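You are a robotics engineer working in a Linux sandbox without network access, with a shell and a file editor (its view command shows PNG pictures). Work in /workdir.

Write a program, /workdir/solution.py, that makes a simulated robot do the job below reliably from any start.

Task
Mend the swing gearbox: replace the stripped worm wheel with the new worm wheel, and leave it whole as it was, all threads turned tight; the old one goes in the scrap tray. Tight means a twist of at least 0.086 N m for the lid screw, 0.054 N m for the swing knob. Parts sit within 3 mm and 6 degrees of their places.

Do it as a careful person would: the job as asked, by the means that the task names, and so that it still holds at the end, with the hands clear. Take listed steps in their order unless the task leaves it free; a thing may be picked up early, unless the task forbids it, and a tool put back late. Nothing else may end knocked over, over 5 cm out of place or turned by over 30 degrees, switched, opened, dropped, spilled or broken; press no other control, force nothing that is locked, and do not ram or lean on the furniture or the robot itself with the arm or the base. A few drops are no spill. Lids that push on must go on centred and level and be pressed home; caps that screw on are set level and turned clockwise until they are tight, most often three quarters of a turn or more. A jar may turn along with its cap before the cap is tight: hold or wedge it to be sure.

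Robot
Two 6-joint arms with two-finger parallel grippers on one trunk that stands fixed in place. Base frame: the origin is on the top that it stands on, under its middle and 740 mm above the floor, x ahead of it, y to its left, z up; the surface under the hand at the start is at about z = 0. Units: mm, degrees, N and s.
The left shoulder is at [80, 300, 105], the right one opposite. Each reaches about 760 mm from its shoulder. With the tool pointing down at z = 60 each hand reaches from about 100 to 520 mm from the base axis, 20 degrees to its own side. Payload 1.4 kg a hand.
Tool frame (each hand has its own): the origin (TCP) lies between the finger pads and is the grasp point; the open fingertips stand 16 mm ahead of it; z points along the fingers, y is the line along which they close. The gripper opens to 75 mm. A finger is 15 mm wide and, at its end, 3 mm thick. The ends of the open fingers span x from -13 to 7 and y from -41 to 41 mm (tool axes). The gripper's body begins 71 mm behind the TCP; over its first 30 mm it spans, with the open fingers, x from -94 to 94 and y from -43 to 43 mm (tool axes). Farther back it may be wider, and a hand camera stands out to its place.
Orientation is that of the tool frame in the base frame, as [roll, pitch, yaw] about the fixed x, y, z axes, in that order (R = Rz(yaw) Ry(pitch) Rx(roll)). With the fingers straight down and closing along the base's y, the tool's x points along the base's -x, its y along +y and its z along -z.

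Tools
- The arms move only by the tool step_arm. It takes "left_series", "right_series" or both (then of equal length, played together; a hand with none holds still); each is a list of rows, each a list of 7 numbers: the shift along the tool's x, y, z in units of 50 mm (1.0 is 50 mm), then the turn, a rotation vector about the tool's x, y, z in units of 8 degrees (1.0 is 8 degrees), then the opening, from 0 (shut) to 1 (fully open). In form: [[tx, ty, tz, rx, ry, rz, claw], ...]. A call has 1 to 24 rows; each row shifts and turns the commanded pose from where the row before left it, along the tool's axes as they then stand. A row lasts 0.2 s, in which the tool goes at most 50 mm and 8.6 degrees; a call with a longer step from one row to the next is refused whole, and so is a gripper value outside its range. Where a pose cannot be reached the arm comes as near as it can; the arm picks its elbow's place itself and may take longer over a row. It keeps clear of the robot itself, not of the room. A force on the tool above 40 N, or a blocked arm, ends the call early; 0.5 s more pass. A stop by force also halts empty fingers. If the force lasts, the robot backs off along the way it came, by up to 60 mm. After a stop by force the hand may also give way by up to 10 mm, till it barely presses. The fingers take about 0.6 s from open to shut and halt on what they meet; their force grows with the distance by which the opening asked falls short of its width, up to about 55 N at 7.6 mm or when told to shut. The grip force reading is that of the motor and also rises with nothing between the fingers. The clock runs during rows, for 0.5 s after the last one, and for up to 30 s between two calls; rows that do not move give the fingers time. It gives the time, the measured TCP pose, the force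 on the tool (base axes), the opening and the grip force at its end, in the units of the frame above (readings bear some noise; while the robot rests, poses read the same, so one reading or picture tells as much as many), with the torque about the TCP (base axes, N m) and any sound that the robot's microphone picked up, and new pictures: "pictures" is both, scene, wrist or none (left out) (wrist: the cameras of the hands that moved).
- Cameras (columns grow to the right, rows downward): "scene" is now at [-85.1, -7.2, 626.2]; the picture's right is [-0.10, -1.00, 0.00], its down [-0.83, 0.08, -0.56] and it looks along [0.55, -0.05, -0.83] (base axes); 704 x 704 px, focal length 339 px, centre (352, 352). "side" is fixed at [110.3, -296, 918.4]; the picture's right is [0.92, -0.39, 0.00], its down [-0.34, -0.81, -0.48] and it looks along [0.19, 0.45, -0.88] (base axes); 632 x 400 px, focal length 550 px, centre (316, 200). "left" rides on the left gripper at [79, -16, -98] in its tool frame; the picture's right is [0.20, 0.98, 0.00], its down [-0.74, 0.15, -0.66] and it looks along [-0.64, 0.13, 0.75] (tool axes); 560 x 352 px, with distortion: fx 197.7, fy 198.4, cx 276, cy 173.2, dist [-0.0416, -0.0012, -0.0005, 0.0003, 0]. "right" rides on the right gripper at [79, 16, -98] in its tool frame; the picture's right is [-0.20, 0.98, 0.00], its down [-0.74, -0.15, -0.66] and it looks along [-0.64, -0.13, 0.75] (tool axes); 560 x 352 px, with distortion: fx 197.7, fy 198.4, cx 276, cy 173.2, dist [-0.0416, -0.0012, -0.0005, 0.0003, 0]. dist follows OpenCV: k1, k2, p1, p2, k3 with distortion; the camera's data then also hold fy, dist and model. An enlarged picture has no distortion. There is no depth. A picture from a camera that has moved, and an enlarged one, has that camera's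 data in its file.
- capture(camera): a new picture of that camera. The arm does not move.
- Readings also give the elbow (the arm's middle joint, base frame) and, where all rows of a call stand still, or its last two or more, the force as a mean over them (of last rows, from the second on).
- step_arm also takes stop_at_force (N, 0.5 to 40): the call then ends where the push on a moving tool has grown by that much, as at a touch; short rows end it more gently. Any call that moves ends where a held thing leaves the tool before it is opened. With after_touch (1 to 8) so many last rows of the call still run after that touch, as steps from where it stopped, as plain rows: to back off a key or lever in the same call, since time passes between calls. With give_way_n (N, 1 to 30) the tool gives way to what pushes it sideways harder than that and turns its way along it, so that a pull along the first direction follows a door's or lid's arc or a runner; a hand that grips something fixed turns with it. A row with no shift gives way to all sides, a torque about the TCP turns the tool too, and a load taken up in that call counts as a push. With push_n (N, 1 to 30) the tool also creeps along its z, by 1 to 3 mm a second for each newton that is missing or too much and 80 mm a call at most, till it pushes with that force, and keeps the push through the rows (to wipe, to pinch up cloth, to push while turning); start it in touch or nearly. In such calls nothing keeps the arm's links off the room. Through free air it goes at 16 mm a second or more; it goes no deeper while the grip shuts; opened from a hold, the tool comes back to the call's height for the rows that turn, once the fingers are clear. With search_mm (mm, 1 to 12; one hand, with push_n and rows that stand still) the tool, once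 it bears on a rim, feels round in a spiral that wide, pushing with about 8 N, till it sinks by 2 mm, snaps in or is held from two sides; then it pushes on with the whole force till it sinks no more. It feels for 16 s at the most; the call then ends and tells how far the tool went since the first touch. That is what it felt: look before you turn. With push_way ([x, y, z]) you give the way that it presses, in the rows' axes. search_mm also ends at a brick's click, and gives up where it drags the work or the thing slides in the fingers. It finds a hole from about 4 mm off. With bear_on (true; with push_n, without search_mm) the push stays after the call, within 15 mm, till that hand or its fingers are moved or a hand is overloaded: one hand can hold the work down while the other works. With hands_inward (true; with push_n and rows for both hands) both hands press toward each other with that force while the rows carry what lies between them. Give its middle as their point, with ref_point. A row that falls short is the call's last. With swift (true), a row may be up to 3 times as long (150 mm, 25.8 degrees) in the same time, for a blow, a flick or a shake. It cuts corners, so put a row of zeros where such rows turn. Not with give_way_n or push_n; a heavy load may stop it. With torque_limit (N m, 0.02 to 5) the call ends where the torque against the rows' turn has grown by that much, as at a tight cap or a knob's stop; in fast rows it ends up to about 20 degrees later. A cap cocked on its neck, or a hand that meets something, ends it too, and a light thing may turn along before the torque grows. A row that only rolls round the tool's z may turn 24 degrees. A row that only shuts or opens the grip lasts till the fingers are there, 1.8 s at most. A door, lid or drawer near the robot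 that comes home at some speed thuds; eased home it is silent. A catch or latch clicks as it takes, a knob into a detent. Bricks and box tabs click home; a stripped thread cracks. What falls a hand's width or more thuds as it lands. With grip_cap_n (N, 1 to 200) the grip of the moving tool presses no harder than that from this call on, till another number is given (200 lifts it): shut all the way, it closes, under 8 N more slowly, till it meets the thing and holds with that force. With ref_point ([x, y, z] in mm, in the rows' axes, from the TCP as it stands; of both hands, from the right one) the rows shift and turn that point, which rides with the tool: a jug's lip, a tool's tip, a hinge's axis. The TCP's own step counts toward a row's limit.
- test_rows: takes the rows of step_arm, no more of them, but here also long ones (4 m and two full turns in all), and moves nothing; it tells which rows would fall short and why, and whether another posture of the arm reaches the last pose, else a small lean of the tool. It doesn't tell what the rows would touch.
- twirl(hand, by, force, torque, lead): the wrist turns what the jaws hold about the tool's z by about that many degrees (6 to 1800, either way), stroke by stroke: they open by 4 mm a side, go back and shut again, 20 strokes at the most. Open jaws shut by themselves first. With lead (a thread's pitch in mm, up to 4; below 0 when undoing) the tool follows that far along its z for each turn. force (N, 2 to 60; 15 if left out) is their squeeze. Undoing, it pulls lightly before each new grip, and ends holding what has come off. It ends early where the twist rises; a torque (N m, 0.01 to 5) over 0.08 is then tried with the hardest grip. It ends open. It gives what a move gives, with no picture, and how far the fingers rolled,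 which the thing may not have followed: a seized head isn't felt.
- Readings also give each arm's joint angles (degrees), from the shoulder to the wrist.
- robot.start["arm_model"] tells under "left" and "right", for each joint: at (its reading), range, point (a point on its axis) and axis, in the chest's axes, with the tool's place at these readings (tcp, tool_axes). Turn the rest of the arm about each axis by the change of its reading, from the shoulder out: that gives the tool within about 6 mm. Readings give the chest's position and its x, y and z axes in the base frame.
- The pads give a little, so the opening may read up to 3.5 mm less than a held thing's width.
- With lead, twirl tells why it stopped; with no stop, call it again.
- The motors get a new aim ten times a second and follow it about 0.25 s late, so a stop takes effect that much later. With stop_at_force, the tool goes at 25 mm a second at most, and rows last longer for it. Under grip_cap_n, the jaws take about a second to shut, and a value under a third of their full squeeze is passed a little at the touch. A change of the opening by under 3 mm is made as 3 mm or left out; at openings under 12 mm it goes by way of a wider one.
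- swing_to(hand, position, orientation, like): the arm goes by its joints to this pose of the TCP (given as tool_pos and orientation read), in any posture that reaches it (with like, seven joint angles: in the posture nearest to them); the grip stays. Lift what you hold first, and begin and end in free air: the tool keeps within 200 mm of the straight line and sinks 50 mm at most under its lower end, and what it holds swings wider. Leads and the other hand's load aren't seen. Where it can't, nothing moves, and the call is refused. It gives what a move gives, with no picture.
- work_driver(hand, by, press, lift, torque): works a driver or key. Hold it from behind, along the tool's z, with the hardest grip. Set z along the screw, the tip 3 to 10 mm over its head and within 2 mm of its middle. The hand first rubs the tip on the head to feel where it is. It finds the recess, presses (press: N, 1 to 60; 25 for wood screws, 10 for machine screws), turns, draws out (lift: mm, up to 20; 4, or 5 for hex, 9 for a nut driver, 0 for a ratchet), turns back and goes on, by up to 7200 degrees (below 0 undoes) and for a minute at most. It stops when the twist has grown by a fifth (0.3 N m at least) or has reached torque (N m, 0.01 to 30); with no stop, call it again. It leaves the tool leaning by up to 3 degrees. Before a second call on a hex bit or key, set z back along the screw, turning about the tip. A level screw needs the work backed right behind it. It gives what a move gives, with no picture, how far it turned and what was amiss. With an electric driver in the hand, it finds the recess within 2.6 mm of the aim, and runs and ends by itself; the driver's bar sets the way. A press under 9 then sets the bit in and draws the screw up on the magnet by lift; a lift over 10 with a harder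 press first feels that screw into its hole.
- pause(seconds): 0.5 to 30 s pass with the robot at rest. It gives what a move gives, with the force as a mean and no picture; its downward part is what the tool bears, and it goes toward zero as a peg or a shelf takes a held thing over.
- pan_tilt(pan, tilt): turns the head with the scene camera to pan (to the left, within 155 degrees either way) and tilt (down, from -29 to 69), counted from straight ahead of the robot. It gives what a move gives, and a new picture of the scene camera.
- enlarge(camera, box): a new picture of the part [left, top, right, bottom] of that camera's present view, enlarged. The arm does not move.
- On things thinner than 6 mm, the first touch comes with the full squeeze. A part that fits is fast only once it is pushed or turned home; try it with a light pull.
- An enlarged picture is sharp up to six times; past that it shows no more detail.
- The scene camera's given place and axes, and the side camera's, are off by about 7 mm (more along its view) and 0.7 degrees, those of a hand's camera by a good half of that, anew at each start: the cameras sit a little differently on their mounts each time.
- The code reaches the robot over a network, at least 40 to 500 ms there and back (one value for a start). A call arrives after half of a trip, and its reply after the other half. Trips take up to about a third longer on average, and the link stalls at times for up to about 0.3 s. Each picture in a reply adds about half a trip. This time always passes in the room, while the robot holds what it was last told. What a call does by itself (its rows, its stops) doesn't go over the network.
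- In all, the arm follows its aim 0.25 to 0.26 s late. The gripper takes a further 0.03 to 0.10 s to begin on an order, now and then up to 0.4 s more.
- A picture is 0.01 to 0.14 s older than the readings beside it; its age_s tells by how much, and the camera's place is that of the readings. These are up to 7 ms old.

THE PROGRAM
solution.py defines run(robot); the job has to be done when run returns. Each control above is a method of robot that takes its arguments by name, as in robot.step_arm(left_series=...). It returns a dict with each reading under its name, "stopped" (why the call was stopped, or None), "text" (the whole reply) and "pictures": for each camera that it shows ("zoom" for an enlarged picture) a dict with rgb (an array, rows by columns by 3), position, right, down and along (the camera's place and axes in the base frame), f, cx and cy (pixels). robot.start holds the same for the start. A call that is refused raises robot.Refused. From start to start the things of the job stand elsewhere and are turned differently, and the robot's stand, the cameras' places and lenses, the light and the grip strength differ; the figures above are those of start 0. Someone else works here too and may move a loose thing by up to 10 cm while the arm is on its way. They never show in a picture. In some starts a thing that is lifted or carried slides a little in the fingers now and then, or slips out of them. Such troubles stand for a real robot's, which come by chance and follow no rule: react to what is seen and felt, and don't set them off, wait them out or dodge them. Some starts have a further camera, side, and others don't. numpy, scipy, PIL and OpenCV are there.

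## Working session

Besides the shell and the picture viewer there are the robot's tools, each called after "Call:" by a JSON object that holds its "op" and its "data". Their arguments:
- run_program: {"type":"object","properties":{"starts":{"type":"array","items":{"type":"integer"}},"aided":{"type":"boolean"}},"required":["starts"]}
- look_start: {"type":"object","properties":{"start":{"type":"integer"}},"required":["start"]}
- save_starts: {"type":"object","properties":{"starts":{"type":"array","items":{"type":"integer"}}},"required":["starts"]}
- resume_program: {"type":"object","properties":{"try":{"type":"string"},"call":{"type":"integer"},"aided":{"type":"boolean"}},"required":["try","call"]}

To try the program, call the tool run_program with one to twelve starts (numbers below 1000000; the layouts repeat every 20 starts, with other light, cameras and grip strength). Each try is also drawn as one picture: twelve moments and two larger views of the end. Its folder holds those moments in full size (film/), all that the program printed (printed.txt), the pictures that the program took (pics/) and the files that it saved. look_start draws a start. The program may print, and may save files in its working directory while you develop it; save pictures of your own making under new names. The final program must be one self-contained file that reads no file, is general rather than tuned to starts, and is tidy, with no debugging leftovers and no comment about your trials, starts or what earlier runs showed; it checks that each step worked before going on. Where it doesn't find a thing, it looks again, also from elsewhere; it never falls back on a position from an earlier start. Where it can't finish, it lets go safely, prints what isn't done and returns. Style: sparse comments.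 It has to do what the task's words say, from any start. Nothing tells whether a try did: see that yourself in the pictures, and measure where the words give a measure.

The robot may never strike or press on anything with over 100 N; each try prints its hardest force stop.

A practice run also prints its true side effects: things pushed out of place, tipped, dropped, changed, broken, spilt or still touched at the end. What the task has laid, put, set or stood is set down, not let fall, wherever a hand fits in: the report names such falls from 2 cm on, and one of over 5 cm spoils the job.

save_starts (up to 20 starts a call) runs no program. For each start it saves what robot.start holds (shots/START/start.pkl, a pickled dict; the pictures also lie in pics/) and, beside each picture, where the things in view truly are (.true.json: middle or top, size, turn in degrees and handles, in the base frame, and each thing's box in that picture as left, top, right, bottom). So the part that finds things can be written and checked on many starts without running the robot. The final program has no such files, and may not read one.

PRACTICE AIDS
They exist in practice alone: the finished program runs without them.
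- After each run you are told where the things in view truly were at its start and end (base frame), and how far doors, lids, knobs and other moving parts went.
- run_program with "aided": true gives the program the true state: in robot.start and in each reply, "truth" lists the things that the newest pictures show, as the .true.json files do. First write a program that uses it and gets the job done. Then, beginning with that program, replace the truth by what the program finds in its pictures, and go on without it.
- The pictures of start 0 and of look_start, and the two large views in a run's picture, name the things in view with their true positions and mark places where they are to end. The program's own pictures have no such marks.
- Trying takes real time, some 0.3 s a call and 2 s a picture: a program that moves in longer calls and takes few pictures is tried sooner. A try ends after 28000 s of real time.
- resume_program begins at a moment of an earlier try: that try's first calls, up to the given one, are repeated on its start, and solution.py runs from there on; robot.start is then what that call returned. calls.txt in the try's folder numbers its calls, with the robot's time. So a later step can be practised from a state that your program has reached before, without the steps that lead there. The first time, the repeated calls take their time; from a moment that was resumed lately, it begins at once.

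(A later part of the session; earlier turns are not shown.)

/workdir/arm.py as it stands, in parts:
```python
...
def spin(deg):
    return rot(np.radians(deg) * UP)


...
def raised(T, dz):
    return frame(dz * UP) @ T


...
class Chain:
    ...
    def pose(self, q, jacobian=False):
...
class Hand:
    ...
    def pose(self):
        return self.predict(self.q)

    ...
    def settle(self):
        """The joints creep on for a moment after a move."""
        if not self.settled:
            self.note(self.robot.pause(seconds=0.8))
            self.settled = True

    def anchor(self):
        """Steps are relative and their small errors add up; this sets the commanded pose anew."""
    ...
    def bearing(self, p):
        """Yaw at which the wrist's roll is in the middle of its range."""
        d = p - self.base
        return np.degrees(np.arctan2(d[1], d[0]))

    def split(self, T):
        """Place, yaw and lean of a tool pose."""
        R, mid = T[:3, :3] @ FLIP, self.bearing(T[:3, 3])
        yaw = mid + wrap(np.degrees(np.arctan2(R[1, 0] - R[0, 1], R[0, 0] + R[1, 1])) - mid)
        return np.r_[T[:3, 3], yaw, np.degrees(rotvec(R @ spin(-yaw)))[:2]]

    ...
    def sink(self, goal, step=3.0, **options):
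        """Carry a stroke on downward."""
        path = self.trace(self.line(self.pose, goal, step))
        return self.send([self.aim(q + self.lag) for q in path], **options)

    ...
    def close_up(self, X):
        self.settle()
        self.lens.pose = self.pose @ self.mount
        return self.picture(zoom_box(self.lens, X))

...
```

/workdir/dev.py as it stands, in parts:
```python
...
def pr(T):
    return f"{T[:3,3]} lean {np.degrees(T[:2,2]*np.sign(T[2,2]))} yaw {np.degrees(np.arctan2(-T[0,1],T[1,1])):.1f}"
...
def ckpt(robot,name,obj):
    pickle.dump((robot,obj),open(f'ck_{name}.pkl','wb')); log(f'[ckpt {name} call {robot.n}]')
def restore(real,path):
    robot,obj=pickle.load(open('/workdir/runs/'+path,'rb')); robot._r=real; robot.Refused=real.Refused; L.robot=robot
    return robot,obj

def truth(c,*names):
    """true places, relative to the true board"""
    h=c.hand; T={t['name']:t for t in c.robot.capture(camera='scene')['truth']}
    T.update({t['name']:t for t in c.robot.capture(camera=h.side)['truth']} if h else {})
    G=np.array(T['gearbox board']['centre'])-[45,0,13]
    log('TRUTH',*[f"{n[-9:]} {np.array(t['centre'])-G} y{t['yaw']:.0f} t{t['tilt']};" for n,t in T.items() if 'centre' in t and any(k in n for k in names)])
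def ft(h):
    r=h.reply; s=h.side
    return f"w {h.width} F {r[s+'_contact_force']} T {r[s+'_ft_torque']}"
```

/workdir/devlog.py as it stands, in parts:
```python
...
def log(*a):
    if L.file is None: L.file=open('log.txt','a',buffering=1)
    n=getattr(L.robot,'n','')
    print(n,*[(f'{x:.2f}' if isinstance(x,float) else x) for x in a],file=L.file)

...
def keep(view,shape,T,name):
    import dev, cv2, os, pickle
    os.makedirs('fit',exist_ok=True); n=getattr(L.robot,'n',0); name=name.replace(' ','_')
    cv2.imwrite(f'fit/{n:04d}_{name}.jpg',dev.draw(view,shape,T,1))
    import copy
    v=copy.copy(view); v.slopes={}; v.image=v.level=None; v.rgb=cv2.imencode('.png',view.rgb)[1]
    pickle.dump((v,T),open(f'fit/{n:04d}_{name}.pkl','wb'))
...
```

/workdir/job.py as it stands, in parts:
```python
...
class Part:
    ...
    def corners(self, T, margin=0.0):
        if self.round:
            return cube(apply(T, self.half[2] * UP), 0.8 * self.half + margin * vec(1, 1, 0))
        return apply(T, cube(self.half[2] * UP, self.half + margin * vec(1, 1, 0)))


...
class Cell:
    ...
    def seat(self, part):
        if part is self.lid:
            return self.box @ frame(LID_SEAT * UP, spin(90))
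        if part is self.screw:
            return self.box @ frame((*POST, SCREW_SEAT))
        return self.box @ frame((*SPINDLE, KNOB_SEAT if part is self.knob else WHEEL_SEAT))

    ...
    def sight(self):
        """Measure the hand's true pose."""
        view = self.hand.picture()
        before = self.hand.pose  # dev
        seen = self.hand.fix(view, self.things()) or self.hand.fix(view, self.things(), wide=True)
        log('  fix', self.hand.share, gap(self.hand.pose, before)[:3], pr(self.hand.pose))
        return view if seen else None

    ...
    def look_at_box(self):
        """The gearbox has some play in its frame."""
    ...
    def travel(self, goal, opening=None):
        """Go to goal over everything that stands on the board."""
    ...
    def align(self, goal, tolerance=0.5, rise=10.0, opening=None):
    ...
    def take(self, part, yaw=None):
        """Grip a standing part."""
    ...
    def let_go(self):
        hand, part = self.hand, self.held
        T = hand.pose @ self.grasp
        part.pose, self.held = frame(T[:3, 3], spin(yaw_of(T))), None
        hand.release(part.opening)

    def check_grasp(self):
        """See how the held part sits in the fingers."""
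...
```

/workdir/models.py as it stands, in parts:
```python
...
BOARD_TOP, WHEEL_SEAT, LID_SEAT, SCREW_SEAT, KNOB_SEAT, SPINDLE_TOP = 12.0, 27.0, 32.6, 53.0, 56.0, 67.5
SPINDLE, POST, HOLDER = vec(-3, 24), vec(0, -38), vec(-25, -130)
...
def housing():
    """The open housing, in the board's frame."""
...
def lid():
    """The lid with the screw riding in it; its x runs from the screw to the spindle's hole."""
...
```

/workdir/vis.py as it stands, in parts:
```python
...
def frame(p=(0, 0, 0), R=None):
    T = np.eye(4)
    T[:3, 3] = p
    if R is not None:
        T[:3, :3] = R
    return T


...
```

```bash
cd /workdir && cat survey.py && cat job.py
```

```text
from arm import *


def shades(rgb):
    """Masks of the colours that the job's things have."""
    r, g, b = np.moveaxis(rgb + 1.0, -1, 0)
    wood = (b < 0.8 * r) & (g > 0.62 * r) & (g < 0.93 * r) & (r > 60)
    red = (g < 0.58 * r) & (b < 0.6 * r) & (b > 0.78 * g) & (r > 60)
    light = np.median(r[wood]) if wood.any() else 180.0
    return {"wood": wood, "red": red,
            "white": (np.minimum(r, b) > 0.92 * light) & (b > 0.85 * r),
            "slate": (b > 0.9 * r) & (g < 1.12 * r) & (g > 0.3 * light) & (g < 0.72 * light),
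            "black": (b > 0.8 * r) & (np.maximum(r, g) < 0.33 * light)}


def top_view(view, z, x, y, step):
    """The picture laid out on a level plane, and the places of its cells."""
    X = np.stack(np.meshgrid(np.arange(*x, step), np.arange(*y, step), [z], indexing="ij"), -1)[:, :, 0]
    return X, view.sample(view.image, view.project(X))


def outline(X, mask):
    """Middle, size and yaw of the largest patch, with its longer side as y."""
    n, labels, stats, _ = cv2.connectedComponentsWithStats(mask.astype(np.uint8))
    if n < 2:
        return None
    middle, size, yaw = cv2.minAreaRect(X[labels == 1 + stats[1:, 4].argmax()][:, :2].astype(np.float32))
    return vec(*middle), sorted(size), wrap(2 * (yaw + 90 * (size[0] > size[1]))) / 2


def board_in(view):
    """Rough pose of the board in a picture from the head."""
    X, rgb = top_view(view, BOARD_TOP, (50, 620), (-550, 550), 2.5)
    patch = outline(X, cv2.morphologyEx(shades(rgb)["wood"].astype(np.uint8), cv2.MORPH_OPEN, np.ones((3, 3))))
    if patch is None or not 200 < patch[1][0] < 290:
        return None
    T = frame((*patch[0], 0), spin(patch[2])) @ frame((-45, 0, 0))
    T = slide(view, landmarks(), [T], max(12, (520 - patch[1][1]) / 2), 3)[0]
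    return fit(view, landmarks(), T, (8, 8, 8, 0.7, 0.7, 2))[0]


def patches(view, colour, z, radius, hidden):
    """Middles of the patches of a colour and about that radius, best first."""
    step = 2.0
    X, rgb = top_view(view, z, (-190, 240), (-380, 380), step)
    mask = (shades(rgb)[colour] & (hidden.distance(X) > 0)).astype(np.float32)
    r = np.hypot(*np.ogrid[-50:51, -50:51]) * step
    disc, ring = r < radius, (r > 1.25 * radius) & (r < 1.25 * radius + 8)
    score = cv2.filter2D(mask, -1, disc / disc.sum() - 0.8 * ring / ring.sum())
    found = []
    while len(found) < 4 and score.max() > 0.2:
        p = X.reshape(-1, 3)[score.argmax()]
        near = np.linalg.norm(X - p, axis=2) < 2 * radius
        found.append((p, outline(X, near & (mask > 0))))
        score[near] = 0
    return found


class Head:
    """The scene camera, placed in the board's frame by what it sees of the board."""

    def __init__(self, robot):
        self.robot, self.board, self.wide = robot, None, None

    def find_board(self, picture):
        wide = View(picture)
        T = board_in(wide)
        if T is None:
            return False
        wide.pose = inv(T) @ wide.told
        self.wide = wide
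        view = self.zoom(cube((45, 0, 12), (130, 260, 0)))
        S, share, _ = fit(view, bench(), np.eye(4), (3, 3, 3, 0.5, 0.5, 0.5))
        log('board', share)
        if share < 0.55:
            return False
        wide.pose = inv(S) @ wide.pose
        R = spin(np.degrees(rotvec(wide.told[:3, :3] @ wide.pose[:3, :3].T)[2]))
        self.board = frame((wide.told[:3, 3] - R @ wide.pose[:3, 3]) * [1, 1, 0], R)
        return True

    def zoom(self, X):
        view = View(self.robot.enlarge(camera="scene", box=zoom_box(self.wide, X))["pictures"]["zoom"])
        view.pose = self.wide.pose @ inv(self.wide.told) @ view.told
        return view
from survey import *


class Trouble(Exception):
    """A step went wrong in a way that a new look may mend."""


class Part:
    """A thing of the job: its looks, how it is gripped, and where it stands in the board's frame."""

    def __init__(self, name, shape, colour, half, width=0.0, grip=(0, 0, 0), force=25.0, pitch=0.0, strokes=0):
        self.name, self.shape, self.colour, self.half = name, shape, colour, vec(*half)
        self.width, self.grip, self.force = width, vec(*grip), force
        self.pitch, self.strokes, self.opening = pitch, strokes, min(width + 18, OPEN)
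        self.round = half[0] == half[1]
        self.pose, self.seated = None, False

    def corners(self, T, margin=0.0):
        if self.round:
            return cube(apply(T, self.half[2] * UP), 0.8 * self.half + margin * vec(1, 1, 0))
        return apply(T, cube(self.half[2] * UP, self.half + margin * vec(1, 1, 0)))


def yaw_of(T):
    return np.degrees(np.arctan2(T[1, 0] - T[0, 1], T[0, 0] + T[1, 1]))


def tilt_of(T):
    return np.degrees(np.arccos(np.clip(T[2, 2], -1, 1)))


class Cell:
    """The two hands, the head, and what is known of the things on the board."""

    def __init__(self, robot):
        self.robot, self.head = robot, Head(robot)
        self.knob = Part("swing knob", knob(), "black", (11.2, 11.2, 13), 21.8, (0, 0, 29), 25, 0.95, 12)
        self.screw = Part("lid screw", screw(), None, (8.4, 8.4, 7.8), 15.7, (0, 0, 20), 25, 0.8, 9)
        self.lid = Part("lid", lid(), "slate", (52, 28, 10), 55.5, (-6, 0, 21), 30)
        self.old = Part("stripped worm wheel", wheel(), "wood", (16, 16, 10.4), 17.3, (0, 0, 27))
        self.new = Part("new worm wheel", wheel(), "white", (16, 16, 10.4), 17.3, (0, 0, 27))
        self.tray = Part("scrap tray", tray(), "red", (50, 37.5, 11))
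        self.parts = [self.knob, self.screw, self.lid, self.old, self.new, self.tray]
        self.box = np.eye(4)
        self.hands, self.hand, self.held, self.grasp = {}, None, None, None

    def seat(self, part):
        if part is self.lid:
            return self.box @ frame(LID_SEAT * UP, spin(90))
        if part is self.screw:
            return self.box @ frame((*POST, SCREW_SEAT))
        return self.box @ frame((*SPINDLE, KNOB_SEAT if part is self.knob else WHEEL_SEAT))

    def things(self, *but):
        return [(p.shape, p.pose) for p in self.parts if p.pose is not None and p not in but]

    def obstacles(self, *but):
        return bench().among(self.things(*but) + [(housing(), self.box)])

    def begin(self):
        if not self.head.find_board(self.robot.start["pictures"]["scene"]):
            raise Trouble("the board isn't in sight")
        self.hands = {side: Hand(self.robot, side, self.head.board) for side in ("left", "right")}
        for part in (self.knob, self.screw, self.lid, self.old):
            part.pose, part.seated = self.seat(part), True
        for part in (self.tray, self.new):
            self.spot(part)

    def spot(self, part):
        """Find a loose thing with the head's camera."""
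        part.pose = None
        view = self.head.zoom(cube((25, 0, 12), (200, 370, 0)))
        for p, patch in patches(view, part.colour, BOARD_TOP + 1.3 * part.half[2], part.half[1], self.obstacles()):
            near = self.head.zoom(cube(p, part.half + 20))
            near.covers = self.things()
            yaws = [0] if part.round else patch[2] + 90 + vec(-6, 0, 6)
            T = slide(near, part.shape, [frame((*p[:2], BOARD_TOP), spin(a)) for a in yaws], 12, 1.5)[0]
            T, share, _ = fit(near, part.shape, T, (3, 3, 0.3, 0.3, 0.3, 0.1 if part.round else 4))
            log('spot', part.name, pr(T), share)
            if share > 0.55:
                part.pose = T
                return
        raise Trouble("the %s isn't in sight" % part.name)

    def rest(self):
        hand = self.hand
        if hand is not None:
            home = inv(hand.board) @ down((260, 340 if hand.side == "left" else -340, 150), 0)
            self.travel(home)
            self.hand = None

    def use(self, side):
        if self.hand is self.hands[side]:
            return
        self.rest()
        hand = self.hand = self.hands[side]
        sign = 1 if side == "left" else -1
        for p in ((-20, 150, 140), (-50, 110, 160), (20, 180, 130), (-30, 60, 170)):
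            if hand.ready:
                return
            p = vec(*p) * (1, sign, 1)
            hand.go(raised(hand.pose, max(0, p[2] - hand.pose[2, 3])), down(p, hand.bearing(p)))
            view = hand.picture()
            calibrated = hand.calibrate()
            hand.ready = calibrated and hand.fix(hand.picture(), self.things(), wide=True)
            log('ready', hand.ready, pr(hand.pose), getattr(hand, 'share', None))
        if not hand.ready:
            raise Trouble("the %s hand's camera doesn't recognise the board" % side)

    def sight(self):
        """Measure the hand's true pose."""
        view = self.hand.picture()
        before = self.hand.pose  # dev
        seen = self.hand.fix(view, self.things()) or self.hand.fix(view, self.things(), wide=True)
        log('  fix', self.hand.share, gap(self.hand.pose, before)[:3], pr(self.hand.pose))
        return view if seen else None

    def look(self, part, reach=3.0, rise=0.3):
        """Measure where a standing thing is, with the hand's camera."""
        if part.seated:
            return self.look_at_box()
        view = self.hand.close_up(part.corners(part.pose, reach + 2))
        view.covers += self.things(part, self.lid if part is self.screw else None)
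        step = 3.5 * np.linalg.norm(view.pose[:3, 3] - part.pose[:3, 3]) / view.f[0]
        T = slide(view, part.shape, [part.pose], reach, step)[0]
        T, share, _ = fit(view, part.shape, T, (1.5, 1.5, rise, 0.3, 0.3, 0.1 if part.round else 2))
        log('  look', part.name, pr(T), share)
        keep(view, part.shape, T, part.name)  # dev
        if share < 0.55:
            raise Trouble("the %s isn't where it was" % part.name)
        part.pose = T

    def box_model(self):
        return (self.lid.shape, self.seat(self.lid)) if self.lid.seated else (housing(), self.box)

    def look_at_box(self):
        """The gearbox has some play in its frame."""
        view = self.hand.close_up(cube(40 * UP, (30, 54, 12)))
        view.covers += self.things(self.lid)
        shape, T = self.box_model()
        S, share, _ = fit(view, shape, T, (0.8, 0.8, 0.2, 0.2, 0.2, 0.7), reach=8)
        log('  boxpose', share, pr(S))
        keep(view, shape, S, 'boxpose')  # dev
        if share > 0.45:
            S = S @ inv(T) @ self.box
            move = frame(S[:3, 3] * (1, 1, 0), spin(yaw_of(S))) @ inv(self.box)
            self.box = move @ self.box
            for part in self.parts:
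                if part.seated and part.pose is not None:
                    part.pose = move @ part.pose

    def travel(self, goal, opening=None):
        """Go to goal over everything that stands on the board."""
        hand, start = self.hand, self.hand.pose
        hang = 16 if self.held is None else self.grasp[2, 3]
        top = hang + max([SPINDLE_TOP + 5] + [p.pose[2, 3] + 2 * p.half[2] for p in self.parts if p.pose is not None]) + 8
        stop = start[2, 3] < top - 2 and hand.go(raised(start, top - start[2, 3]))
        stop = stop or hand.go(*[raised(goal, top - goal[2, 3])] * int(goal[2, 3] < top - 2), goal, opening=opening)
        if stop:
            raise Trouble("the arm was stopped: " + stop)

    def align(self, goal, tolerance=0.5, rise=10.0, opening=None):
        hand = self.hand
        for _ in range(6):
            hand.stroke(goal, rise, opening)
            self.sight()
            miss = gap(goal, hand.pose)
            log('  align', miss[:3], np.degrees(miss[3:]))
            if np.linalg.norm(miss[:2]) < tolerance and abs(miss[2]) < 1.5:
                return

    def grip_pose(self, part, yaw, T=None):
        T = part.pose if T is None else T
        return down(apply(T, part.grip), yaw) @ frame((0, -self.hand.off_centre, 0))

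    def best_yaw(self, part, T):
        hand, room = self.hand, self.obstacles(part)
        mid = hand.bearing(T[:3, 3])
        rolls = np.arange(-90, 91, 15) if part.round else wrap(yaw_of(T) - mid + vec(0, 180))

        def cost(roll):
            goal = self.grip_pose(part, mid + roll, T)
            lean = sum(np.linalg.norm(gap(S, hand.predict(hand.joints_for(S)))[3:]) for S in (goal, raised(goal, 35)))
            tight = max(0, 7 - room.distance(apply(goal, finger_points(part.opening))).min())
            return tight + np.degrees(lean) + abs(roll) / 90
        return mid + min(rolls, key=cost)

    def take(self, part, yaw=None):
        """Grip a standing part."""
        hand = self.hand
        yaw = self.best_yaw(part, part.pose) if yaw is None else yaw
        self.travel(raised(self.grip_pose(part, yaw), 32), part.opening)
        hand.anchor()
        self.sight()
        self.look(part, 8)
        for _ in range(4):
            if not part.round:
                yaw += wrap(2 * (yaw_of(part.pose) - yaw)) / 2
            hand.stroke(self.grip_pose(part, yaw), 15)
            self.sight()
            self.look(part)
            miss = gap(self.grip_pose(part, yaw), hand.pose)
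            log('  take', miss[:3], np.degrees(miss[3:]))
            if np.linalg.norm(miss[:2]) < 1.2 and abs(miss[2]) < 1.5:
                break
        self.clasp(part)

    def clasp(self, part, force=None):
        hand = self.hand
        hand.shut(force or part.force)
        log('  clasp', part.name, hand.width, pr(hand.pose))
        if abs(hand.width - part.width) > 2.5:
            hand.release(part.opening)
            raise Trouble("the grip missed the " + part.name)
        T = inv(hand.pose) @ part.pose
        R = rot((0, np.arctan2(-T[0, 2], -T[2, 2]), 0)) @ FLIP @ spin(180 * (not part.round and T[0, 0] > 0))
        self.held, part.pose = part, None
        self.set_grasp(frame((T[0, 3], hand.off_centre, T[2, 3]), R))

    def set_grasp(self, G):
        self.grasp = G
        self.hand.load = [(self.held.shape, G)]

    def let_go(self):
        hand, part = self.hand, self.held
        T = hand.pose @ self.grasp
        part.pose, self.held = frame(T[:3, 3], spin(yaw_of(T))), None
        hand.release(part.opening)

    def check_grasp(self):
        """See how the held part sits in the fingers."""
        hand, part = self.hand, self.held
        hand.settle()
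        if abs(hand.width - part.width) > 2.5:
            raise Trouble("the %s has left the fingers" % part.name)
        T = hand.pose @ self.grasp
        view = hand.close_up(part.corners(T, 4))
        view.covers = view.covers[:1]
        T = slide(view, part.shape, [T], 3, 0.4)[0]
        free = fit(view, part.shape, T, (3, 1, 3, 1, 3, 1))  # dev
        T, share, _ = fit(view, part.shape, T, (1, 1, 0.5, 0.3, 1, 0.3))
        G = inv(hand.pose) @ T
        log('  grasp', part.name, share, gap(G, self.grasp)[:3], np.degrees(gap(G, self.grasp)[3:]), G[:3, 3], 'free', free[1], (inv(hand.pose) @ free[0])[:3, 3], np.degrees(gap(inv(hand.pose) @ free[0], self.grasp)[3:]))
        keep(view, part.shape, T, 'held ' + part.name)  # dev
        if share > 0.55:
            self.set_grasp(G)
            hand.off_centre = float(np.clip(G[1, 3], -1.2, 1.2))

    def box_lift(self, view, xy):
        """How far the gearbox has risen at xy."""
        shape, T = self.box_model()
        view.covers += self.things(self.lid)
        S, share, _ = fit(view, shape, T, (0.7, 0.7, 3, 2, 2, 0.7), reach=8)
        p = vec(*xy, LID_SEAT)
        lift = apply(S @ inv(T), p)[2] - p[2]
        log('  box', lift, share, pr(S))
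        keep(view, shape, S, 'box')  # dev
        return lift

    def free_spot(self, part):
        """A pose on the board, clear of everything and in easy reach."""
        hand, room = self.hand, self.obstacles(part)
        X = np.array([(x, y, BOARD_TOP) for x in range(-50, 141, 10) for y in range(-220, 221, 10)])
        yaw = yaw_of(hand.pose @ self.grasp)
        half = part.half + (8, 8 if part.round else 25, 0)
        rim = apply(frame(R=spin(yaw)), [(a, b, 5) for a in np.linspace(-1, 1, 5) * half[0] for b in np.linspace(-1, 1, 5) * half[1]])
        points = X[:, None] + rim
        clear = room.distance(points).min(1)
        inside = np.minimum(vec(120, 250) - np.abs(points[..., :2] - (45, 0)), 0).min((1, 2))
        reach = np.linalg.norm(X[:, :2] - hand.base[:2], axis=1)
        cost = np.maximum(0, 30 - clear) - 3 * inside + np.maximum(0, np.abs(reach - 300) - 60) / 3 + np.linalg.norm(X, axis=1) / 20
        p = X[cost.argmin()]
        log('spot', p, cost.min(), clear[cost.argmin()], reach[cost.argmin()])
        T = frame(p, spin(yaw))
        return frame(p, spin(self.best_yaw(part, T))) if part.round else T

    def put(self, T):
        """Set the held part down at T."""
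        hand = self.hand
        self.travel(raised(T @ inv(self.grasp), 25))
        hand.anchor()
        self.sight()
        self.check_grasp()
        goal = T @ inv(self.grasp)
        hand.stroke(raised(goal, 5), 10)
        self.sight()
        hand.sink(raised(hand.pose, goal[2, 3] - hand.pose[2, 3] - 2))
        log('  put', pr(hand.pose @ self.grasp))
        part = self.held
        self.let_go()
        part.pose[2, 3] = T[2, 3]
        hand.go(raised(hand.pose, 30), step=10)

    def turn(self, by, dz=0.0, **options):
        """Turn the held part about its upright axis."""
        hand, C = self.hand, frame((self.hand.pose @ self.grasp)[:3, 3] * (1, 1, 0))
        T, n = hand.pose, int(np.ceil(abs(by) / 7.6))
        return hand.follow([C @ frame(dz * t * UP, spin(by * t)) @ inv(C) @ T for t in np.arange(1, n + 1) / n], **options)

    def regrip(self, T, yaw, force=None):
        part = self.held
        self.let_go()
        part.pose = T
        goal = self.grip_pose(part, yaw)
        self.hand.go(raised(goal, 8))
        self.hand.stroke(goal, 6)
        self.clasp(part, force)
```

```bash
cd /workdir && cat devlog.py dev.py solution.py mont.py; ls runs | tail -20; ls run
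```

```text
import numpy as np
np.set_printoptions(precision=2, suppress=True, linewidth=200)
class L:
    robot=None; file=None
def log(*a):
    if L.file is None: L.file=open('log.txt','a',buffering=1)
    n=getattr(L.robot,'n','')
    print(n,*[(f'{x:.2f}' if isinstance(x,float) else x) for x in a],file=L.file)

def pr(T):
    return f"{T[:3,3]} lean {np.degrees(T[:2,2]*np.sign(T[2,2]))} yaw {np.degrees(np.arctan2(-T[0,1],T[1,1])):.1f}"
def keep(view,shape,T,name):
    import dev, cv2, os, pickle
    os.makedirs('fit',exist_ok=True); n=getattr(L.robot,'n',0); name=name.replace(' ','_')
    cv2.imwrite(f'fit/{n:04d}_{name}.jpg',dev.draw(view,shape,T,1))
    import copy
    v=copy.copy(view); v.slopes={}; v.image=v.level=None; v.rgb=cv2.imencode('.png',view.rgb)[1]
    pickle.dump((v,T),open(f'fit/{n:04d}_{name}.pkl','wb'))
def revive(f):
    import cv2, pickle
    v,T=pickle.load(open(f,'rb')); v.rgb=cv2.imdecode(v.rgb,1); v.image=v.rgb.astype(np.float32); v.level=cv2.GaussianBlur(v.image,(0,0),2.5)+12
    return v,T
from models import *
import json
from devlog import *
np.set_printoptions(precision=2, suppress=True, linewidth=200)
def canvas(view, scale=2):
    return cv2.resize(np.clip(255*(view.rgb[..., ::-1]/255.)**0.7,0,255).astype(np.uint8), None, fx=scale, fy=scale, interpolation=cv2.INTER_CUBIC)
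def draw(view, shape, T, scale=2, im=None, col=(0,255,0)):
    if im is None: im = canvas(view, scale)
    rows, u, n = visible_edges(view, shape, T)
    for p in u:
        cv2.circle(im, (int((p[0]*scale-0.5)*8), int((p[1]*scale-0.5)*8)), 5, col, -1, cv2.LINE_AA, 3)
    return im
def load(f):
    c = json.load(open(f[:-4] + '.json')); c['rgb'] = cv2.imread(f)[..., ::-1]
    return c
def show(r,h,tag=''):
    print(tag,'t',r['time'],r[h+'_tool_pos'],r[h+'_orientation'],'F',r[h+'_contact_force'],'T',r[h+'_ft_torque'],'w',r[h+'_width'],r[h+'_finger_force'],'q',r[h+'_joint angles'],r['stopped'] or '')
def extra(r):
    keys=('left_','right_','chest','time','head','pictures')
    return ' | '.join(l for l in r['text'].split('\n') if not l.startswith(keys))
def pr(T):
    return f"{T[:3,3]} lean {np.degrees(T[:2,2]*np.sign(T[2,2]))} yaw {np.degrees(np.arctan2(-T[0,1],T[1,1])):.1f}"
import pickle, os
class Counted:
    """dev wrapper: counts calls for checkpoints"""
    def __init__(self, robot, n=0):
        self._r=robot; self.n=n; self.start=robot.start; self.Refused=robot.Refused; self.truth={}; L.robot=self
    def __getattr__(self, k):
        if k.startswith('_'): raise AttributeError(k)
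        f=getattr(self._r,k)
        def g(**a):
            self.n+=1
            r=f(**a)
            if isinstance(r,dict):
                if r.get('truth') and r.get('pictures'): self.truth.update({t['name']:t for t in r['truth']})
                e=' '.join(l for l in extra(r).split(' | ') if 'joints allow' not in l and not l.startswith(('truth','stopped')) and l.strip())
                if k!='enlarge' and k!='capture' and (e or r.get('stopped')): log('   >>',k,r.get('stopped') or '',e[:200])
            return r
        return g
    def __getstate__(self): return {'n':self.n,'start':self.start,'truth':self.truth}
    def __setstate__(self,d): self.__dict__.update(d)
def ckpt(robot,name,obj):
    pickle.dump((robot,obj),open(f'ck_{name}.pkl','wb')); log(f'[ckpt {name} call {robot.n}]')
def restore(real,path):
    robot,obj=pickle.load(open('/workdir/runs/'+path,'rb')); robot._r=real; robot.Refused=real.Refused; L.robot=robot
    return robot,obj

def truth(c,*names):
    """true places, relative to the true board"""
    h=c.hand; T={t['name']:t for t in c.robot.capture(camera='scene')['truth']}
    T.update({t['name']:t for t in c.robot.capture(camera=h.side)['truth']} if h else {})
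    G=np.array(T['gearbox board']['centre'])-[45,0,13]
    log('TRUTH',*[f"{n[-9:]} {np.array(t['centre'])-G} y{t['yaw']:.0f} t{t['tilt']};" for n,t in T.items() if 'centre' in t and any(k in n for k in names)])
def ft(h):
    r=h.reply; s=h.side
    return f"w {h.width} F {r[s+'_contact_force']} T {r[s+'_ft_torque']}"
import sys
sys.path.insert(0,'/workdir')
from job import *
from dev import *
def run(real):
    robot,c=restore(real,'034_start7/ck_old_up.pkl'); h=c.hand
    T=frame((*c.tray.pose[:2,3],16)); T=T@frame(R=spin(c.best_yaw(c.old,T)))
    c.travel(raised(T@inv(c.grasp),45)); c.sight(); c.look(c.tray,10)
    T[:2,3]=c.tray.pose[:2,3]; c.put(T); c.sight(); c.look(c.old,5); truth(c,'stripped','tray')
    c.take(c.new); c.check_grasp(); h.go(raised(h.pose,15),step=4); c.check_grasp()
    b=h.bearing(vec(*SPINDLE,0))
    def goal(z): return frame((*c.seat(c.new)[:2,3],z),spin(b))@inv(c.grasp)
    c.travel(goal(90)); h.anchor(); c.sight(); c.look_at_box(); c.check_grasp()
    v=h.close_up(cube((*SPINDLE,64),14)); S,sh,_=fit(v,spindle(),c.box,(0.7,0.7,0.1,.1,.1,.1)); log('spindle',sh,apply(S,(*SPINDLE,0)),c.seat(c.new)[:3,3]); keep(v,spindle(),S,'spindle')
    ckpt(robot,'new_over',c)
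    for off in ((0,0),(1.2,0),(0,-2),(-2.8,0)):
        G=frame((*off,0)); c.align(G@goal(70.5),0.4)
        for z in (63,52,40,25):
            stop=h.sink(G@goal(z)); h.settle(); log('sink',off,z,(h.pose@c.grasp)[:3,3],ft(h),stop)
            if (h.pose@c.grasp)[2,3]>z+4: break
        truth(c,'new','housing')
        h.go(goal(50),step=3); c.sight(); truth(c,'new','housing'); log(ft(h)); h.go(goal(85),step=3); h.anchor(); c.sight(); c.look_at_box(); c.check_grasp()
import sys, cv2, numpy as np
def mont(files,out,cols=2,scale=1.0,label=True):
    ims=[cv2.imread(f) if isinstance(f,str) else f for f in files]
    ims=[cv2.resize(i,None,fx=scale,fy=scale,interpolation=cv2.INTER_AREA if scale<1 else cv2.INTER_CUBIC) for i in ims]
    H=max(i.shape[0] for i in ims);W=max(i.shape[1] for i in ims)
    rows=(len(ims)+cols-1)//cols
    g=np.zeros((rows*H,cols*W,3),np.uint8)
    for k,i in enumerate(ims):
        y,x=k//cols*H,k%cols*W
        g[y:y+i.shape[0],x:x+i.shape[1]]=i
        if label and isinstance(files[k],str): cv2.putText(g,files[k].split('/')[-1][:-4],(x+3,y+14),0,0.45,(0,255,255),1)
    cv2.imwrite(out,g)
if __name__=='__main__':
    mont(sys.argv[4:],sys.argv[1],int(sys.argv[2]),float(sys.argv[3]))
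023_start7
024_start0
024_start1
024_start11
024_start13
024_start4
024_start5
024_start8
024_start9
025_start7
026_start7
027_start7
028_start7
029_start7
030_start7
031_start7
032_start7
033_start7
034_start7
035_start7ls: cannot access 'run': No such file or directory
```

View /workdir/start0/pics/000_scene.png

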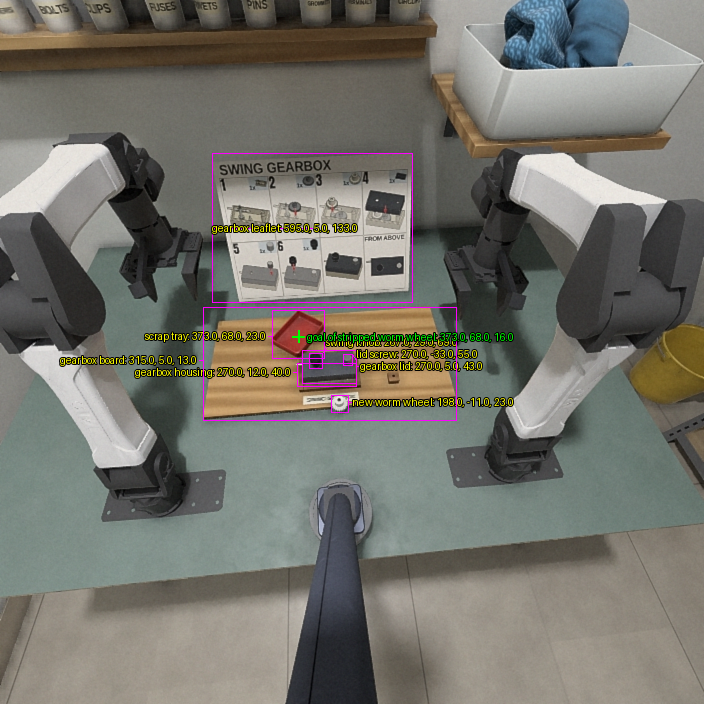

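```bash
cd /workdir && cat runs/035_start7/log.txt | tail -80; ls runs/035_start7; ls old; cat shots/0/pics/*scene.true.json | head -c 4000
```

```text
494   look new worm wheel [-28.08 165.55  12.53] lean [0.02 0.01] yaw 0.0 0.68
494   take [ 0.91 -0.73  0.04] [ 0.09 -0.11  0.15]
495   clasp new worm wheel 16.90 [-28.78 165.92  39.81] lean [0.11 0.09] yaw 70.2
497   grasp new worm wheel 0.64 [-0.44 -0.61  0.18] [ 0.07  0.39 -0.  ] [-0.38 -0.72 27.46] free 0.64 [-0.41 -0.76 27.51] [ 0.18  0.41 -0.  ]
500   grasp new worm wheel 0.63 [-0.26 -0.1  -0.27] [-0.03  0.01  0.  ] [-0.64 -0.82 27.18] free 0.60 [ 1.72 -0.57 24.85] [0.04 1.6  0.  ]
505   fix 0.89 [ 1.1  -0.67  0.53] [ -2.99  23.93 118.56] lean [-0.32 -0.24] yaw 54.7
506   boxpose 0.83 [-0.53  0.53  0.03] lean [-0.09  0.14] yaw -0.1
507   grasp new worm wheel 0.60 [1.85 0.3  0.09] [ 0.19  1.16 -0.  ] [ 1.21 -0.52 27.27] free 0.67 [-0.86 -0.69 29.37] [ 0.13 -0.19 -0.  ]
508 spindle 0.48 [-3.64 24.3   0.  ] [-3.5  24.53 27.  ]
508 [ckpt new_over call 508]
511   fix 0.91 [-0.46  0.11 -0.1 ] [-5.23 25.87 96.53] lean [-0.43 -1.13] yaw 55.3
511   align [ 1.69 -0.68  1.27] [ 0.2  -0.2  -0.26]
515   fix 0.91 [-0.03 -0.09 -0.07] [-3.49 25.95 96.84] lean [-0.53 -1.3 ] yaw 55.0
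515   align [-0.05 -0.77  0.96] [ 0.02 -0.11  0.04]
519   fix 0.91 [-0.05  0.04  0.05] [-4.07 25.81 97.02] lean [-0.6  -1.39] yaw 55.4
519   align [ 0.53 -0.62  0.78] [-0.06 -0.03 -0.38]
523   fix 0.91 [ 0.16  0.02 -0.03] [-2.99 24.18 97.23] lean [-0.62 -1.41] yaw 54.8
523   align [-0.55  1.    0.56] [-0.09 -0.02  0.3 ]
527   fix 0.90 [-0.06 -0.06  0.01] [-4.37 25.46 97.63] lean [-0.42 -1.28] yaw 55.2
527   align [ 0.83 -0.27  0.16] [ 0.04 -0.21 -0.18]
531   fix 0.92 [0.11 0.13 0.05] [-3.37 24.71 98.18] lean [-0.93 -1.19] yaw 55.1
531   align [-0.17  0.48 -0.39] [ 0.14  0.3  -0.08]
533 sink (0, 0) 63 [-2.44 23.37 63.17] w 16.9 F [-1.5, -1.0, 2.0] T [-0.12, 0.02, -0.07] None
535 sink (0, 0) 52 [-3.21 22.98 52.11] w 16.9 F [0.0, -1.0, 2.2] T [-0.08, 0.0, -0.07] None
537 sink (0, 0) 40 [-3.29 23.56 41.  ] w 16.9 F [-0.5, -0.8, 3.3] T [-0.11, 0.03, -0.02] None
539 sink (0, 0) 25 [-3.28 23.73 28.12] w 16.9 F [0.2, 1.1, 6.6] T [-0.02, -0.05, -0.06] None
541 TRUTH orm wheel [-2. 25. 37.] y-95 t1; x housing [ 0.  7. 40.] y-90 t0;
544   fix 0.91 [-1.04  0.3  -0.13] [-4.05 24.18 75.14] lean [-0.21 -1.23] yaw 55.0
546 TRUTH orm wheel [-3. 24. 57.] y-95 t1; x housing [ 0.  8. 40.] y-90 t0;
546 w 16.9 F [1.1, -0.3, -3.1] T [0.08, 0.06, 0.04]
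550   fix 0.90 [-0.58 -0.14  0.26] [ -3.47  24.82 109.5 ] lean [-0.09 -1.  ] yaw 55.0
551   boxpose 0.88 [ 0.04  0.59 -0.09] lean [-0.06  0.13] yaw -0.1
552   grasp new worm wheel 0.54 [ 0.22 -0.01 -0.19] [ 0.19  0.39 -0.  ] [ 1.43 -0.53 27.08] free 0.53 [ 1.54 -0.73 26.9 ] [ 0.85  0.37 -0.02]
555   fix 0.91 [ 1.4  -0.21 -0.23] [ 0.28 25.38 98.47] lean [-0.65 -1.25] yaw 54.8
555   align [-2.04 -0.13 -0.67] [0.07 0.01 0.22]
559   fix 0.90 [ 0.07  0.1  -0.06] [-1.48 25.31 97.19] lean [-0.64 -1.27] yaw 54.9
559   align [-0.27 -0.05  0.6 ] [0.05 0.   0.13]
561 sink (1.2, 0) 63 [-2.3  23.91 62.63] w 16.9 F [-0.7, 0.8, 3.4] T [-0.07, -0.03, -0.05] None
563 sink (1.2, 0) 52 [-3.19 23.65 51.61] w 16.9 F [-0.9, -0.3, 2.5] T [-0.08, -0.05, -0.07] None
565 sink (1.2, 0) 40 [-3.04 23.64 38.3 ] w 16.9 F [-1.4, 2.0, 2.3] T [-0.05, -0.05, -0.03] None
567 sink (1.2, 0) 25 [-3.2  23.74 27.83] w 16.9 F [1.2, 3.2, 7.8] T [-0.04, -0.07, 0.03] None
569 TRUTH orm wheel [-2. 24. 37.] y-94 t1; x housing [ 0.  7. 40.] y-90 t0;
572   fix 0.91 [ 0.15 -0.74  0.03] [-3.34 24.41 75.72] lean [-0.07 -1.26] yaw 55.1
574 TRUTH orm wheel [-2. 25. 58.] y-94 t1; x housing [ 0.  7. 40.] y-90 t0;
574 w 16.9 F [0.6, -0.5, -3.5] T [0.08, 0.04, 0.07]
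578   fix 0.90 [ 0.45  0.1  -0.09] [ -2.28  26.16 108.2 ] lean [-0.04 -1.21] yaw 55.2
579   boxpose 0.85 [ 0.19  0.63 -0.04] lean [-0.07  0.14] yaw -0.0
580   grasp new worm wheel 0.62 [-1.51 -0.13  1.29] [-0.08 -0.83 -0.  ] [-0.31 -0.65 28.56] free 0.63 [-0.59 -0.66 29.  ] [-0.2  -0.75  0.  ]
583   fix 0.90 [-0.51  0.52  0.12] [-3.72 22.84 98.51] lean [-0.13 -0.64] yaw 55.2
583   align [ 0.1  -0.39  0.55] [-0.04 -0.1  -0.16]
585 sink (0, -2) 63 [-3.   23.2  63.41] w 16.9 F [-1.1, 0.6, 1.7] T [-0.09, -0.03, -0.07] None
587 sink (0, -2) 52 [-2.88 23.37 52.92] w 16.9 F [-1.1, 0.6, 3.0] T [-0.06, -0.03, -0.05] None
589 sink (0, -2) 40 [-2.98 23.5  40.58] w 16.9 F [-1.1, 0.2, 2.8] T [-0.07, -0.02, -0.05] None
591 sink (0, -2) 25 [-2.79 23.75 26.66] w 16.9 F [0.5, 0.3, 4.6] T [-0.03, -0.13, -0.06] None
593 TRUTH orm wheel [-3. 23. 37.] y-94 t1; x housing [ 0.  7. 40.] y-90 t0;
596   fix 0.91 [-0.94  0.22  0.03] [-3.58 23.77 74.71] lean [ 0.27 -0.45] yaw 55.0
598 TRUTH orm wheel [-3. 24. 57.] y-95 t0; x housing [ 0.  7. 40.] y-90 t0;
598 w 16.9 F [-0.2, -1.2, -3.1] T [0.06, 0.01, 0.01]
602   fix 0.89 [-0.61  0.88  0.32] [ -2.52  25.27 111.  ] lean [ 0.26 -0.53] yaw 55.0
603   boxpose 0.86 [ 0.18 -0.19  0.01] lean [-0.09  0.11] yaw -0.1
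604   grasp new worm wheel 0.62 [-0.05 -0.12  0.55] [ 0.05  0.   -0.  ] [-0.36 -0.77 29.11] free 0.63 [-0.47 -0.82 29.28] [ 0.18  0.04 -0.  ]
607   fix 0.91 [ 1.63 -1.12 -0.53] [-5.17 23.64 99.47] lean [-0.39 -0.7 ] yaw 54.9
607   align [-1.34  0.    0.14] [-0.07  0.2   0.15]
611   fix 0.92 [-1.61  0.71  0.28] [-7.45 23.01 98.93] lean [-0.28 -0.63] yaw 55.0
611   align [0.93 0.63 0.68] [-0.    0.09  0.08]
615   fix 0.91 [ 1.33 -0.6  -0.14] [-6.1  22.63 98.7 ] lean [-0.04 -0.49] yaw 55.1
615   align [-0.42  1.02  0.91] [ 0.14 -0.14 -0.09]
619   fix 0.92 [ 0.04 -0.13 -0.04] [-6.54 23.62 99.6 ] lean [-0.12 -0.66] yaw 54.9
619   align [0.02 0.03 0.01] [-0.03 -0.07  0.13]
621 sink (-2.8, 0) 63 [-4.85 24.24 64.55] w 16.9 F [-1.0, 0.4, 2.7] T [-0.07, -0.03, -0.05] None
623 sink (-2.8, 0) 52 [-4.58 24.29 53.76] w 16.9 F [-0.9, 0.9, 2.6] T [-0.05, 0.01, -0.05] None
625 sink (-2.8, 0) 40 [-3.13 23.77 41.92] w 16.9 F [0.0, -0.3, 2.6] T [-0.07, -0.06, -0.06] None
627 sink (-2.8, 0) 25 [-3.91 24.29 26.65] w 16.9 F [-0.4, 0.3, 2.9] T [-0.11, -0.03, -0.04] None
629 TRUTH orm wheel [-4. 24. 38.] y-95 t1; x housing [-1.  7. 40.] y-90 t0;
632   fix 0.90 [-0.86  0.13  0.2 ] [-4.49 24.04 75.95] lean [-0.03 -0.52] yaw 55.0
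634 TRUTH orm wheel [-4. 24. 58.] y-95 t0; x housing [ 0.  7. 40.] y-90 t0;
634 w 16.9 F [-0.3, 0.8, -2.8] T [0.03, -0.02, -0.07]
638   fix 0.90 [ 0.76  0.13 -0.04] [ -4.12  24.56 109.64] lean [ 0.09 -0.16] yaw 55.0
639   boxpose 0.88 [-0.54  0.52 -0.01] lean [-0.1   0.14] yaw -0.1
640   grasp new worm wheel 0.63 [-0.34  0.16  0.12] [ 0.06  0.14 -0.  ] [-0.7  -0.61 29.23] free 0.63 [-0.74 -0.64 29.3 ] [ 0.14  0.16 -0.  ]
calls.txt
ck_new_over.pkl
film
film.png
fit
log.txt
pics
printed.txt
solution.py
arm.py
dev.py
ex.py
models.py
vis.py
{"time_s": 0.0, "things": [{"name": "new worm wheel", "centre": [198.0, -11.0, 23.0], "size": [32.0, 32.0, 21.0], "yaw": 170.0, "tilt": 0, "foot_top_z": [12.0, 33.0], "box": [331, 395, 348, 412]}, {"name": "gearbox lid", "centre": [270.0, 5.0, 43.0], "size": [104.0, 56.0, 21.0], "yaw": -90.0, "tilt": 0, "foot_top_z": [32.0, 53.0], "box": [302, 350, 356, 383]}, {"name": "lid screw", "centre": [270.0, -33.0, 55.0], "size": [17.0, 17.0, 28.0], "yaw": -90.0, "tilt": 0, "foot_top_z": [41.0, 69.0], "box": [343, 354, 352, 365]}, {"name": "swing knob", "centre": [267.0, 29.0, 69.0], "size": [23.0, 23.0, 26.0], "yaw": -90.0, "tilt": 0, "foot_top_z": [56.0, 82.0], "box": [309, 353, 322, 368]}, {"name": "scrap", "top": [373.0, 68.0, 16.0], "size": [94.0, 69.0], "yaw": 143.0}, {"name": "scrap tray", "centre": [373.0, 68.0, 23.0], "size": [100.0, 75.0, 22.0], "yaw": 143.0, "tilt": 0, "foot_top_z": [12.0, 34.0], "box": [272, 310, 324, 358]}, {"name": "gearbox housing", "centre": [270.0, 12.0, 40.0], "size": [118.0, 56.0, 55.0], "yaw": -90.0, "tilt": 0, "foot_top_z": [12.0, 67.0], "box": [297, 363, 356, 386]}, {"name": "gearbox board", "centre": [315.0, 5.0, 13.0], "size": [500.0, 240.0, 26.0], "yaw": -90.0, "tilt": 0, "foot_top_z": [0.0, 26.0], "box":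 [203, 307, 456, 420]}, {"name": "gearbox leaflet", "centre": [595.0, 5.0, 133.0], "size": [420.0, 193.0, 265.0], "yaw": -90.0, "tilt": 0, "foot_top_z": [0.0, 265.0], "box": [212, 153, 412, 302]}]}
```

```bash
cd /workdir && ls pics | head -100; ls runs/035_start7/fit runs/035_start7/pics | head -120
```

```text
a.png
all.png
all_scene.png
m.png
runs/035_start7/fit:
0461_scrap_tray.jpg
0461_scrap_tray.pkl
0467_held_stripped_worm_wheel.jpg
0467_held_stripped_worm_wheel.pkl
0477_stripped_worm_wheel.jpg
0477_stripped_worm_wheel.pkl
0485_new_worm_wheel.jpg
0485_new_worm_wheel.pkl
0489_new_worm_wheel.jpg
0489_new_worm_wheel.pkl
0494_new_worm_wheel.jpg
0494_new_worm_wheel.pkl
0497_held_new_worm_wheel.jpg
0497_held_new_worm_wheel.pkl
0500_held_new_worm_wheel.jpg
0500_held_new_worm_wheel.pkl
0506_boxpose.jpg
0506_boxpose.pkl
0507_held_new_worm_wheel.jpg
0507_held_new_worm_wheel.pkl
0508_spindle.jpg
0508_spindle.pkl
0551_boxpose.jpg
0551_boxpose.pkl
0552_held_new_worm_wheel.jpg
0552_held_new_worm_wheel.pkl
0579_boxpose.jpg
0579_boxpose.pkl
0580_held_new_worm_wheel.jpg
0580_held_new_worm_wheel.pkl
0603_boxpose.jpg
0603_boxpose.pkl
0604_held_new_worm_wheel.jpg
0604_held_new_worm_wheel.pkl
0639_boxpose.jpg
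0639_boxpose.pkl
0640_held_new_worm_wheel.jpg
0640_held_new_worm_wheel.pkl

runs/035_start7/pics:
505_right.json
505_right.png
510_right.json
510_right.png
511_zoom.json
511_zoom.png
516_right.json
516_right.png
517_zoom.json
517_zoom.png
520_right.json
520_right.png
526_right.json
526_right.png
527_zoom.json
527_zoom.png
528_scene.json
528_scene.png
529_right.json
529_right.png
534_right.json
534_right.png
535_zoom.json
535_zoom.png
538_right.json
538_right.png
539_zoom.json
539_zoom.png
543_right.json
543_right.png
544_zoom.json
544_zoom.png
547_zoom.json
547_zoom.png
550_zoom.json
550_zoom.png
555_right.json
555_right.png
556_zoom.json
556_zoom.png
557_zoom.json
557_zoom.png
558_zoom.json
558_zoom.png
561_right.json
561_right.png
566_right.json
566_right.png
570_right.json
570_right.png
574_right.json
574_right.png
578_right.json
578_right.png
582_right.json
582_right.png
591_scene.json
591_scene.png
592_right.json
592_right.png
595_right.json
595_right.png
596_scene.json
596_scene.png
597_right.json
597_right.png
601_right.json
601_right.png
602_zoom.json
602_zoom.png
603_zoom.json
603_zoom.png
606_right.json
606_right.png
610_right.json
610_right.png
619_scene.json
619_scene.png
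620_right.json
```

View /workdir/runs/035_start7/film.png

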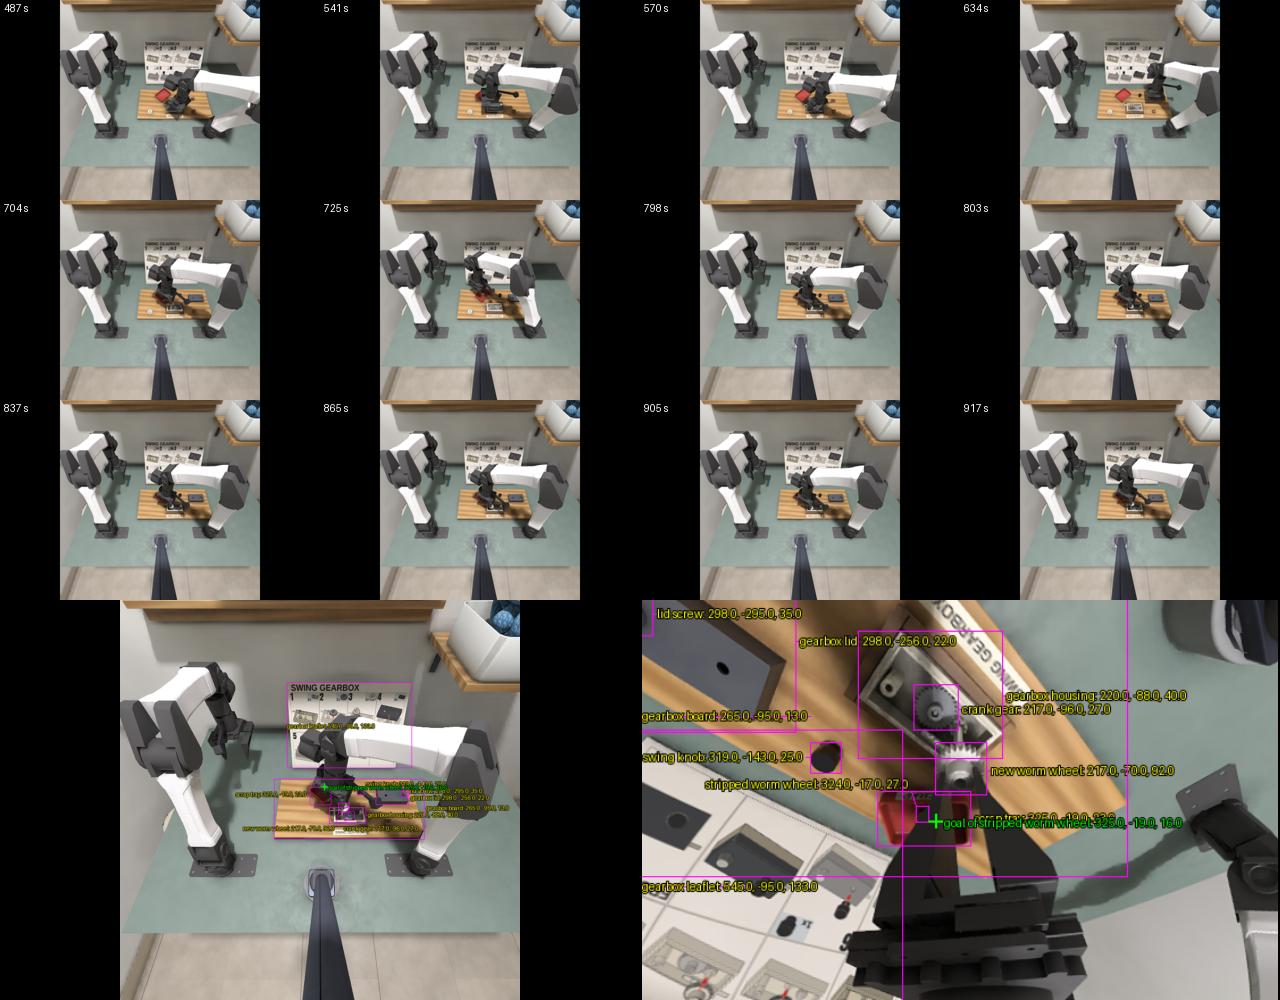

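```bash
cd /workdir && cat > solution.py <<'EOF'
import sys
sys.path.insert(0,'/workdir')
from job import *
from dev import *
def run(real):
    robot,c=restore(real,'035_start7/ck_new_over.pkl'); h=c.hand
    b=h.bearing(vec(*SPINDLE,0))
    def goal(z): return frame((*c.seat(c.new)[:2,3],z),spin(b))@inv(c.grasp)
    c.align(goal(71.5),1.0)
    for z in (52,23):
        stop=h.sink(goal(z)); h.settle(); log('sink',z,(h.pose@c.grasp)[:3,3],ft(h),stop)
    c.let_go(); c.new.pose,c.new.seated=c.seat(c.new),True
    truth(c,'new','housing')
    h.go(raised(h.pose,40),step=10); c.sight(); c.look_at_box()
    v=h.close_up(c.new.corners(c.new.pose,5)); v.covers+=[(housing(),c.box)]
    S,sh,_=fit(v,c.new.shape,c.new.pose,(.3,.3,3,.3,.3,.1),reach=8); log('wheel',sh,pr(S)); keep(v,c.new.shape,S,'wheel')
    c.lid.seated=False
    c.take(c.lid); c.check_grasp(); h.go(raised(h.pose,15),step=4); c.check_grasp()
    def goal(z): return raised(c.seat(c.lid),z-LID_SEAT)@inv(c.grasp)
    log('goal',h.split(goal(75)),h.bearing(vec(0,0,0)))
    c.travel(goal(85)); h.anchor(); c.sight(); c.look_at_box(); c.check_grasp()
    ckpt(robot,'lid_over',c)
    for off in ((0,0,0),(1.2,0,0),(0,-1.5,0),(-1,0,1.5)):
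        G=frame((*off[:2],0),spin(off[2])); c.align(G@goal(55),0.6); c.check_grasp()
        c.align(G@goal(44),0.5,6)
        for z in (39,35,30):
            stop=h.sink(G@goal(z),2); h.settle(); log('sink',off,z,pr(h.pose@c.grasp),ft(h),stop)
            if (h.pose@c.grasp)[2,3]>z+4: break
        c.sight(); log(pr(h.pose@c.grasp))
        truth(c,'lid','housing')
        h.go(goal(42),step=2); c.sight(); truth(c,'lid','housing'); log(ft(h)); h.go(goal(80),step=3); h.anchor(); c.sight(); c.look_at_box(); c.check_grasp()
EOF
```

```text
(no output)
```

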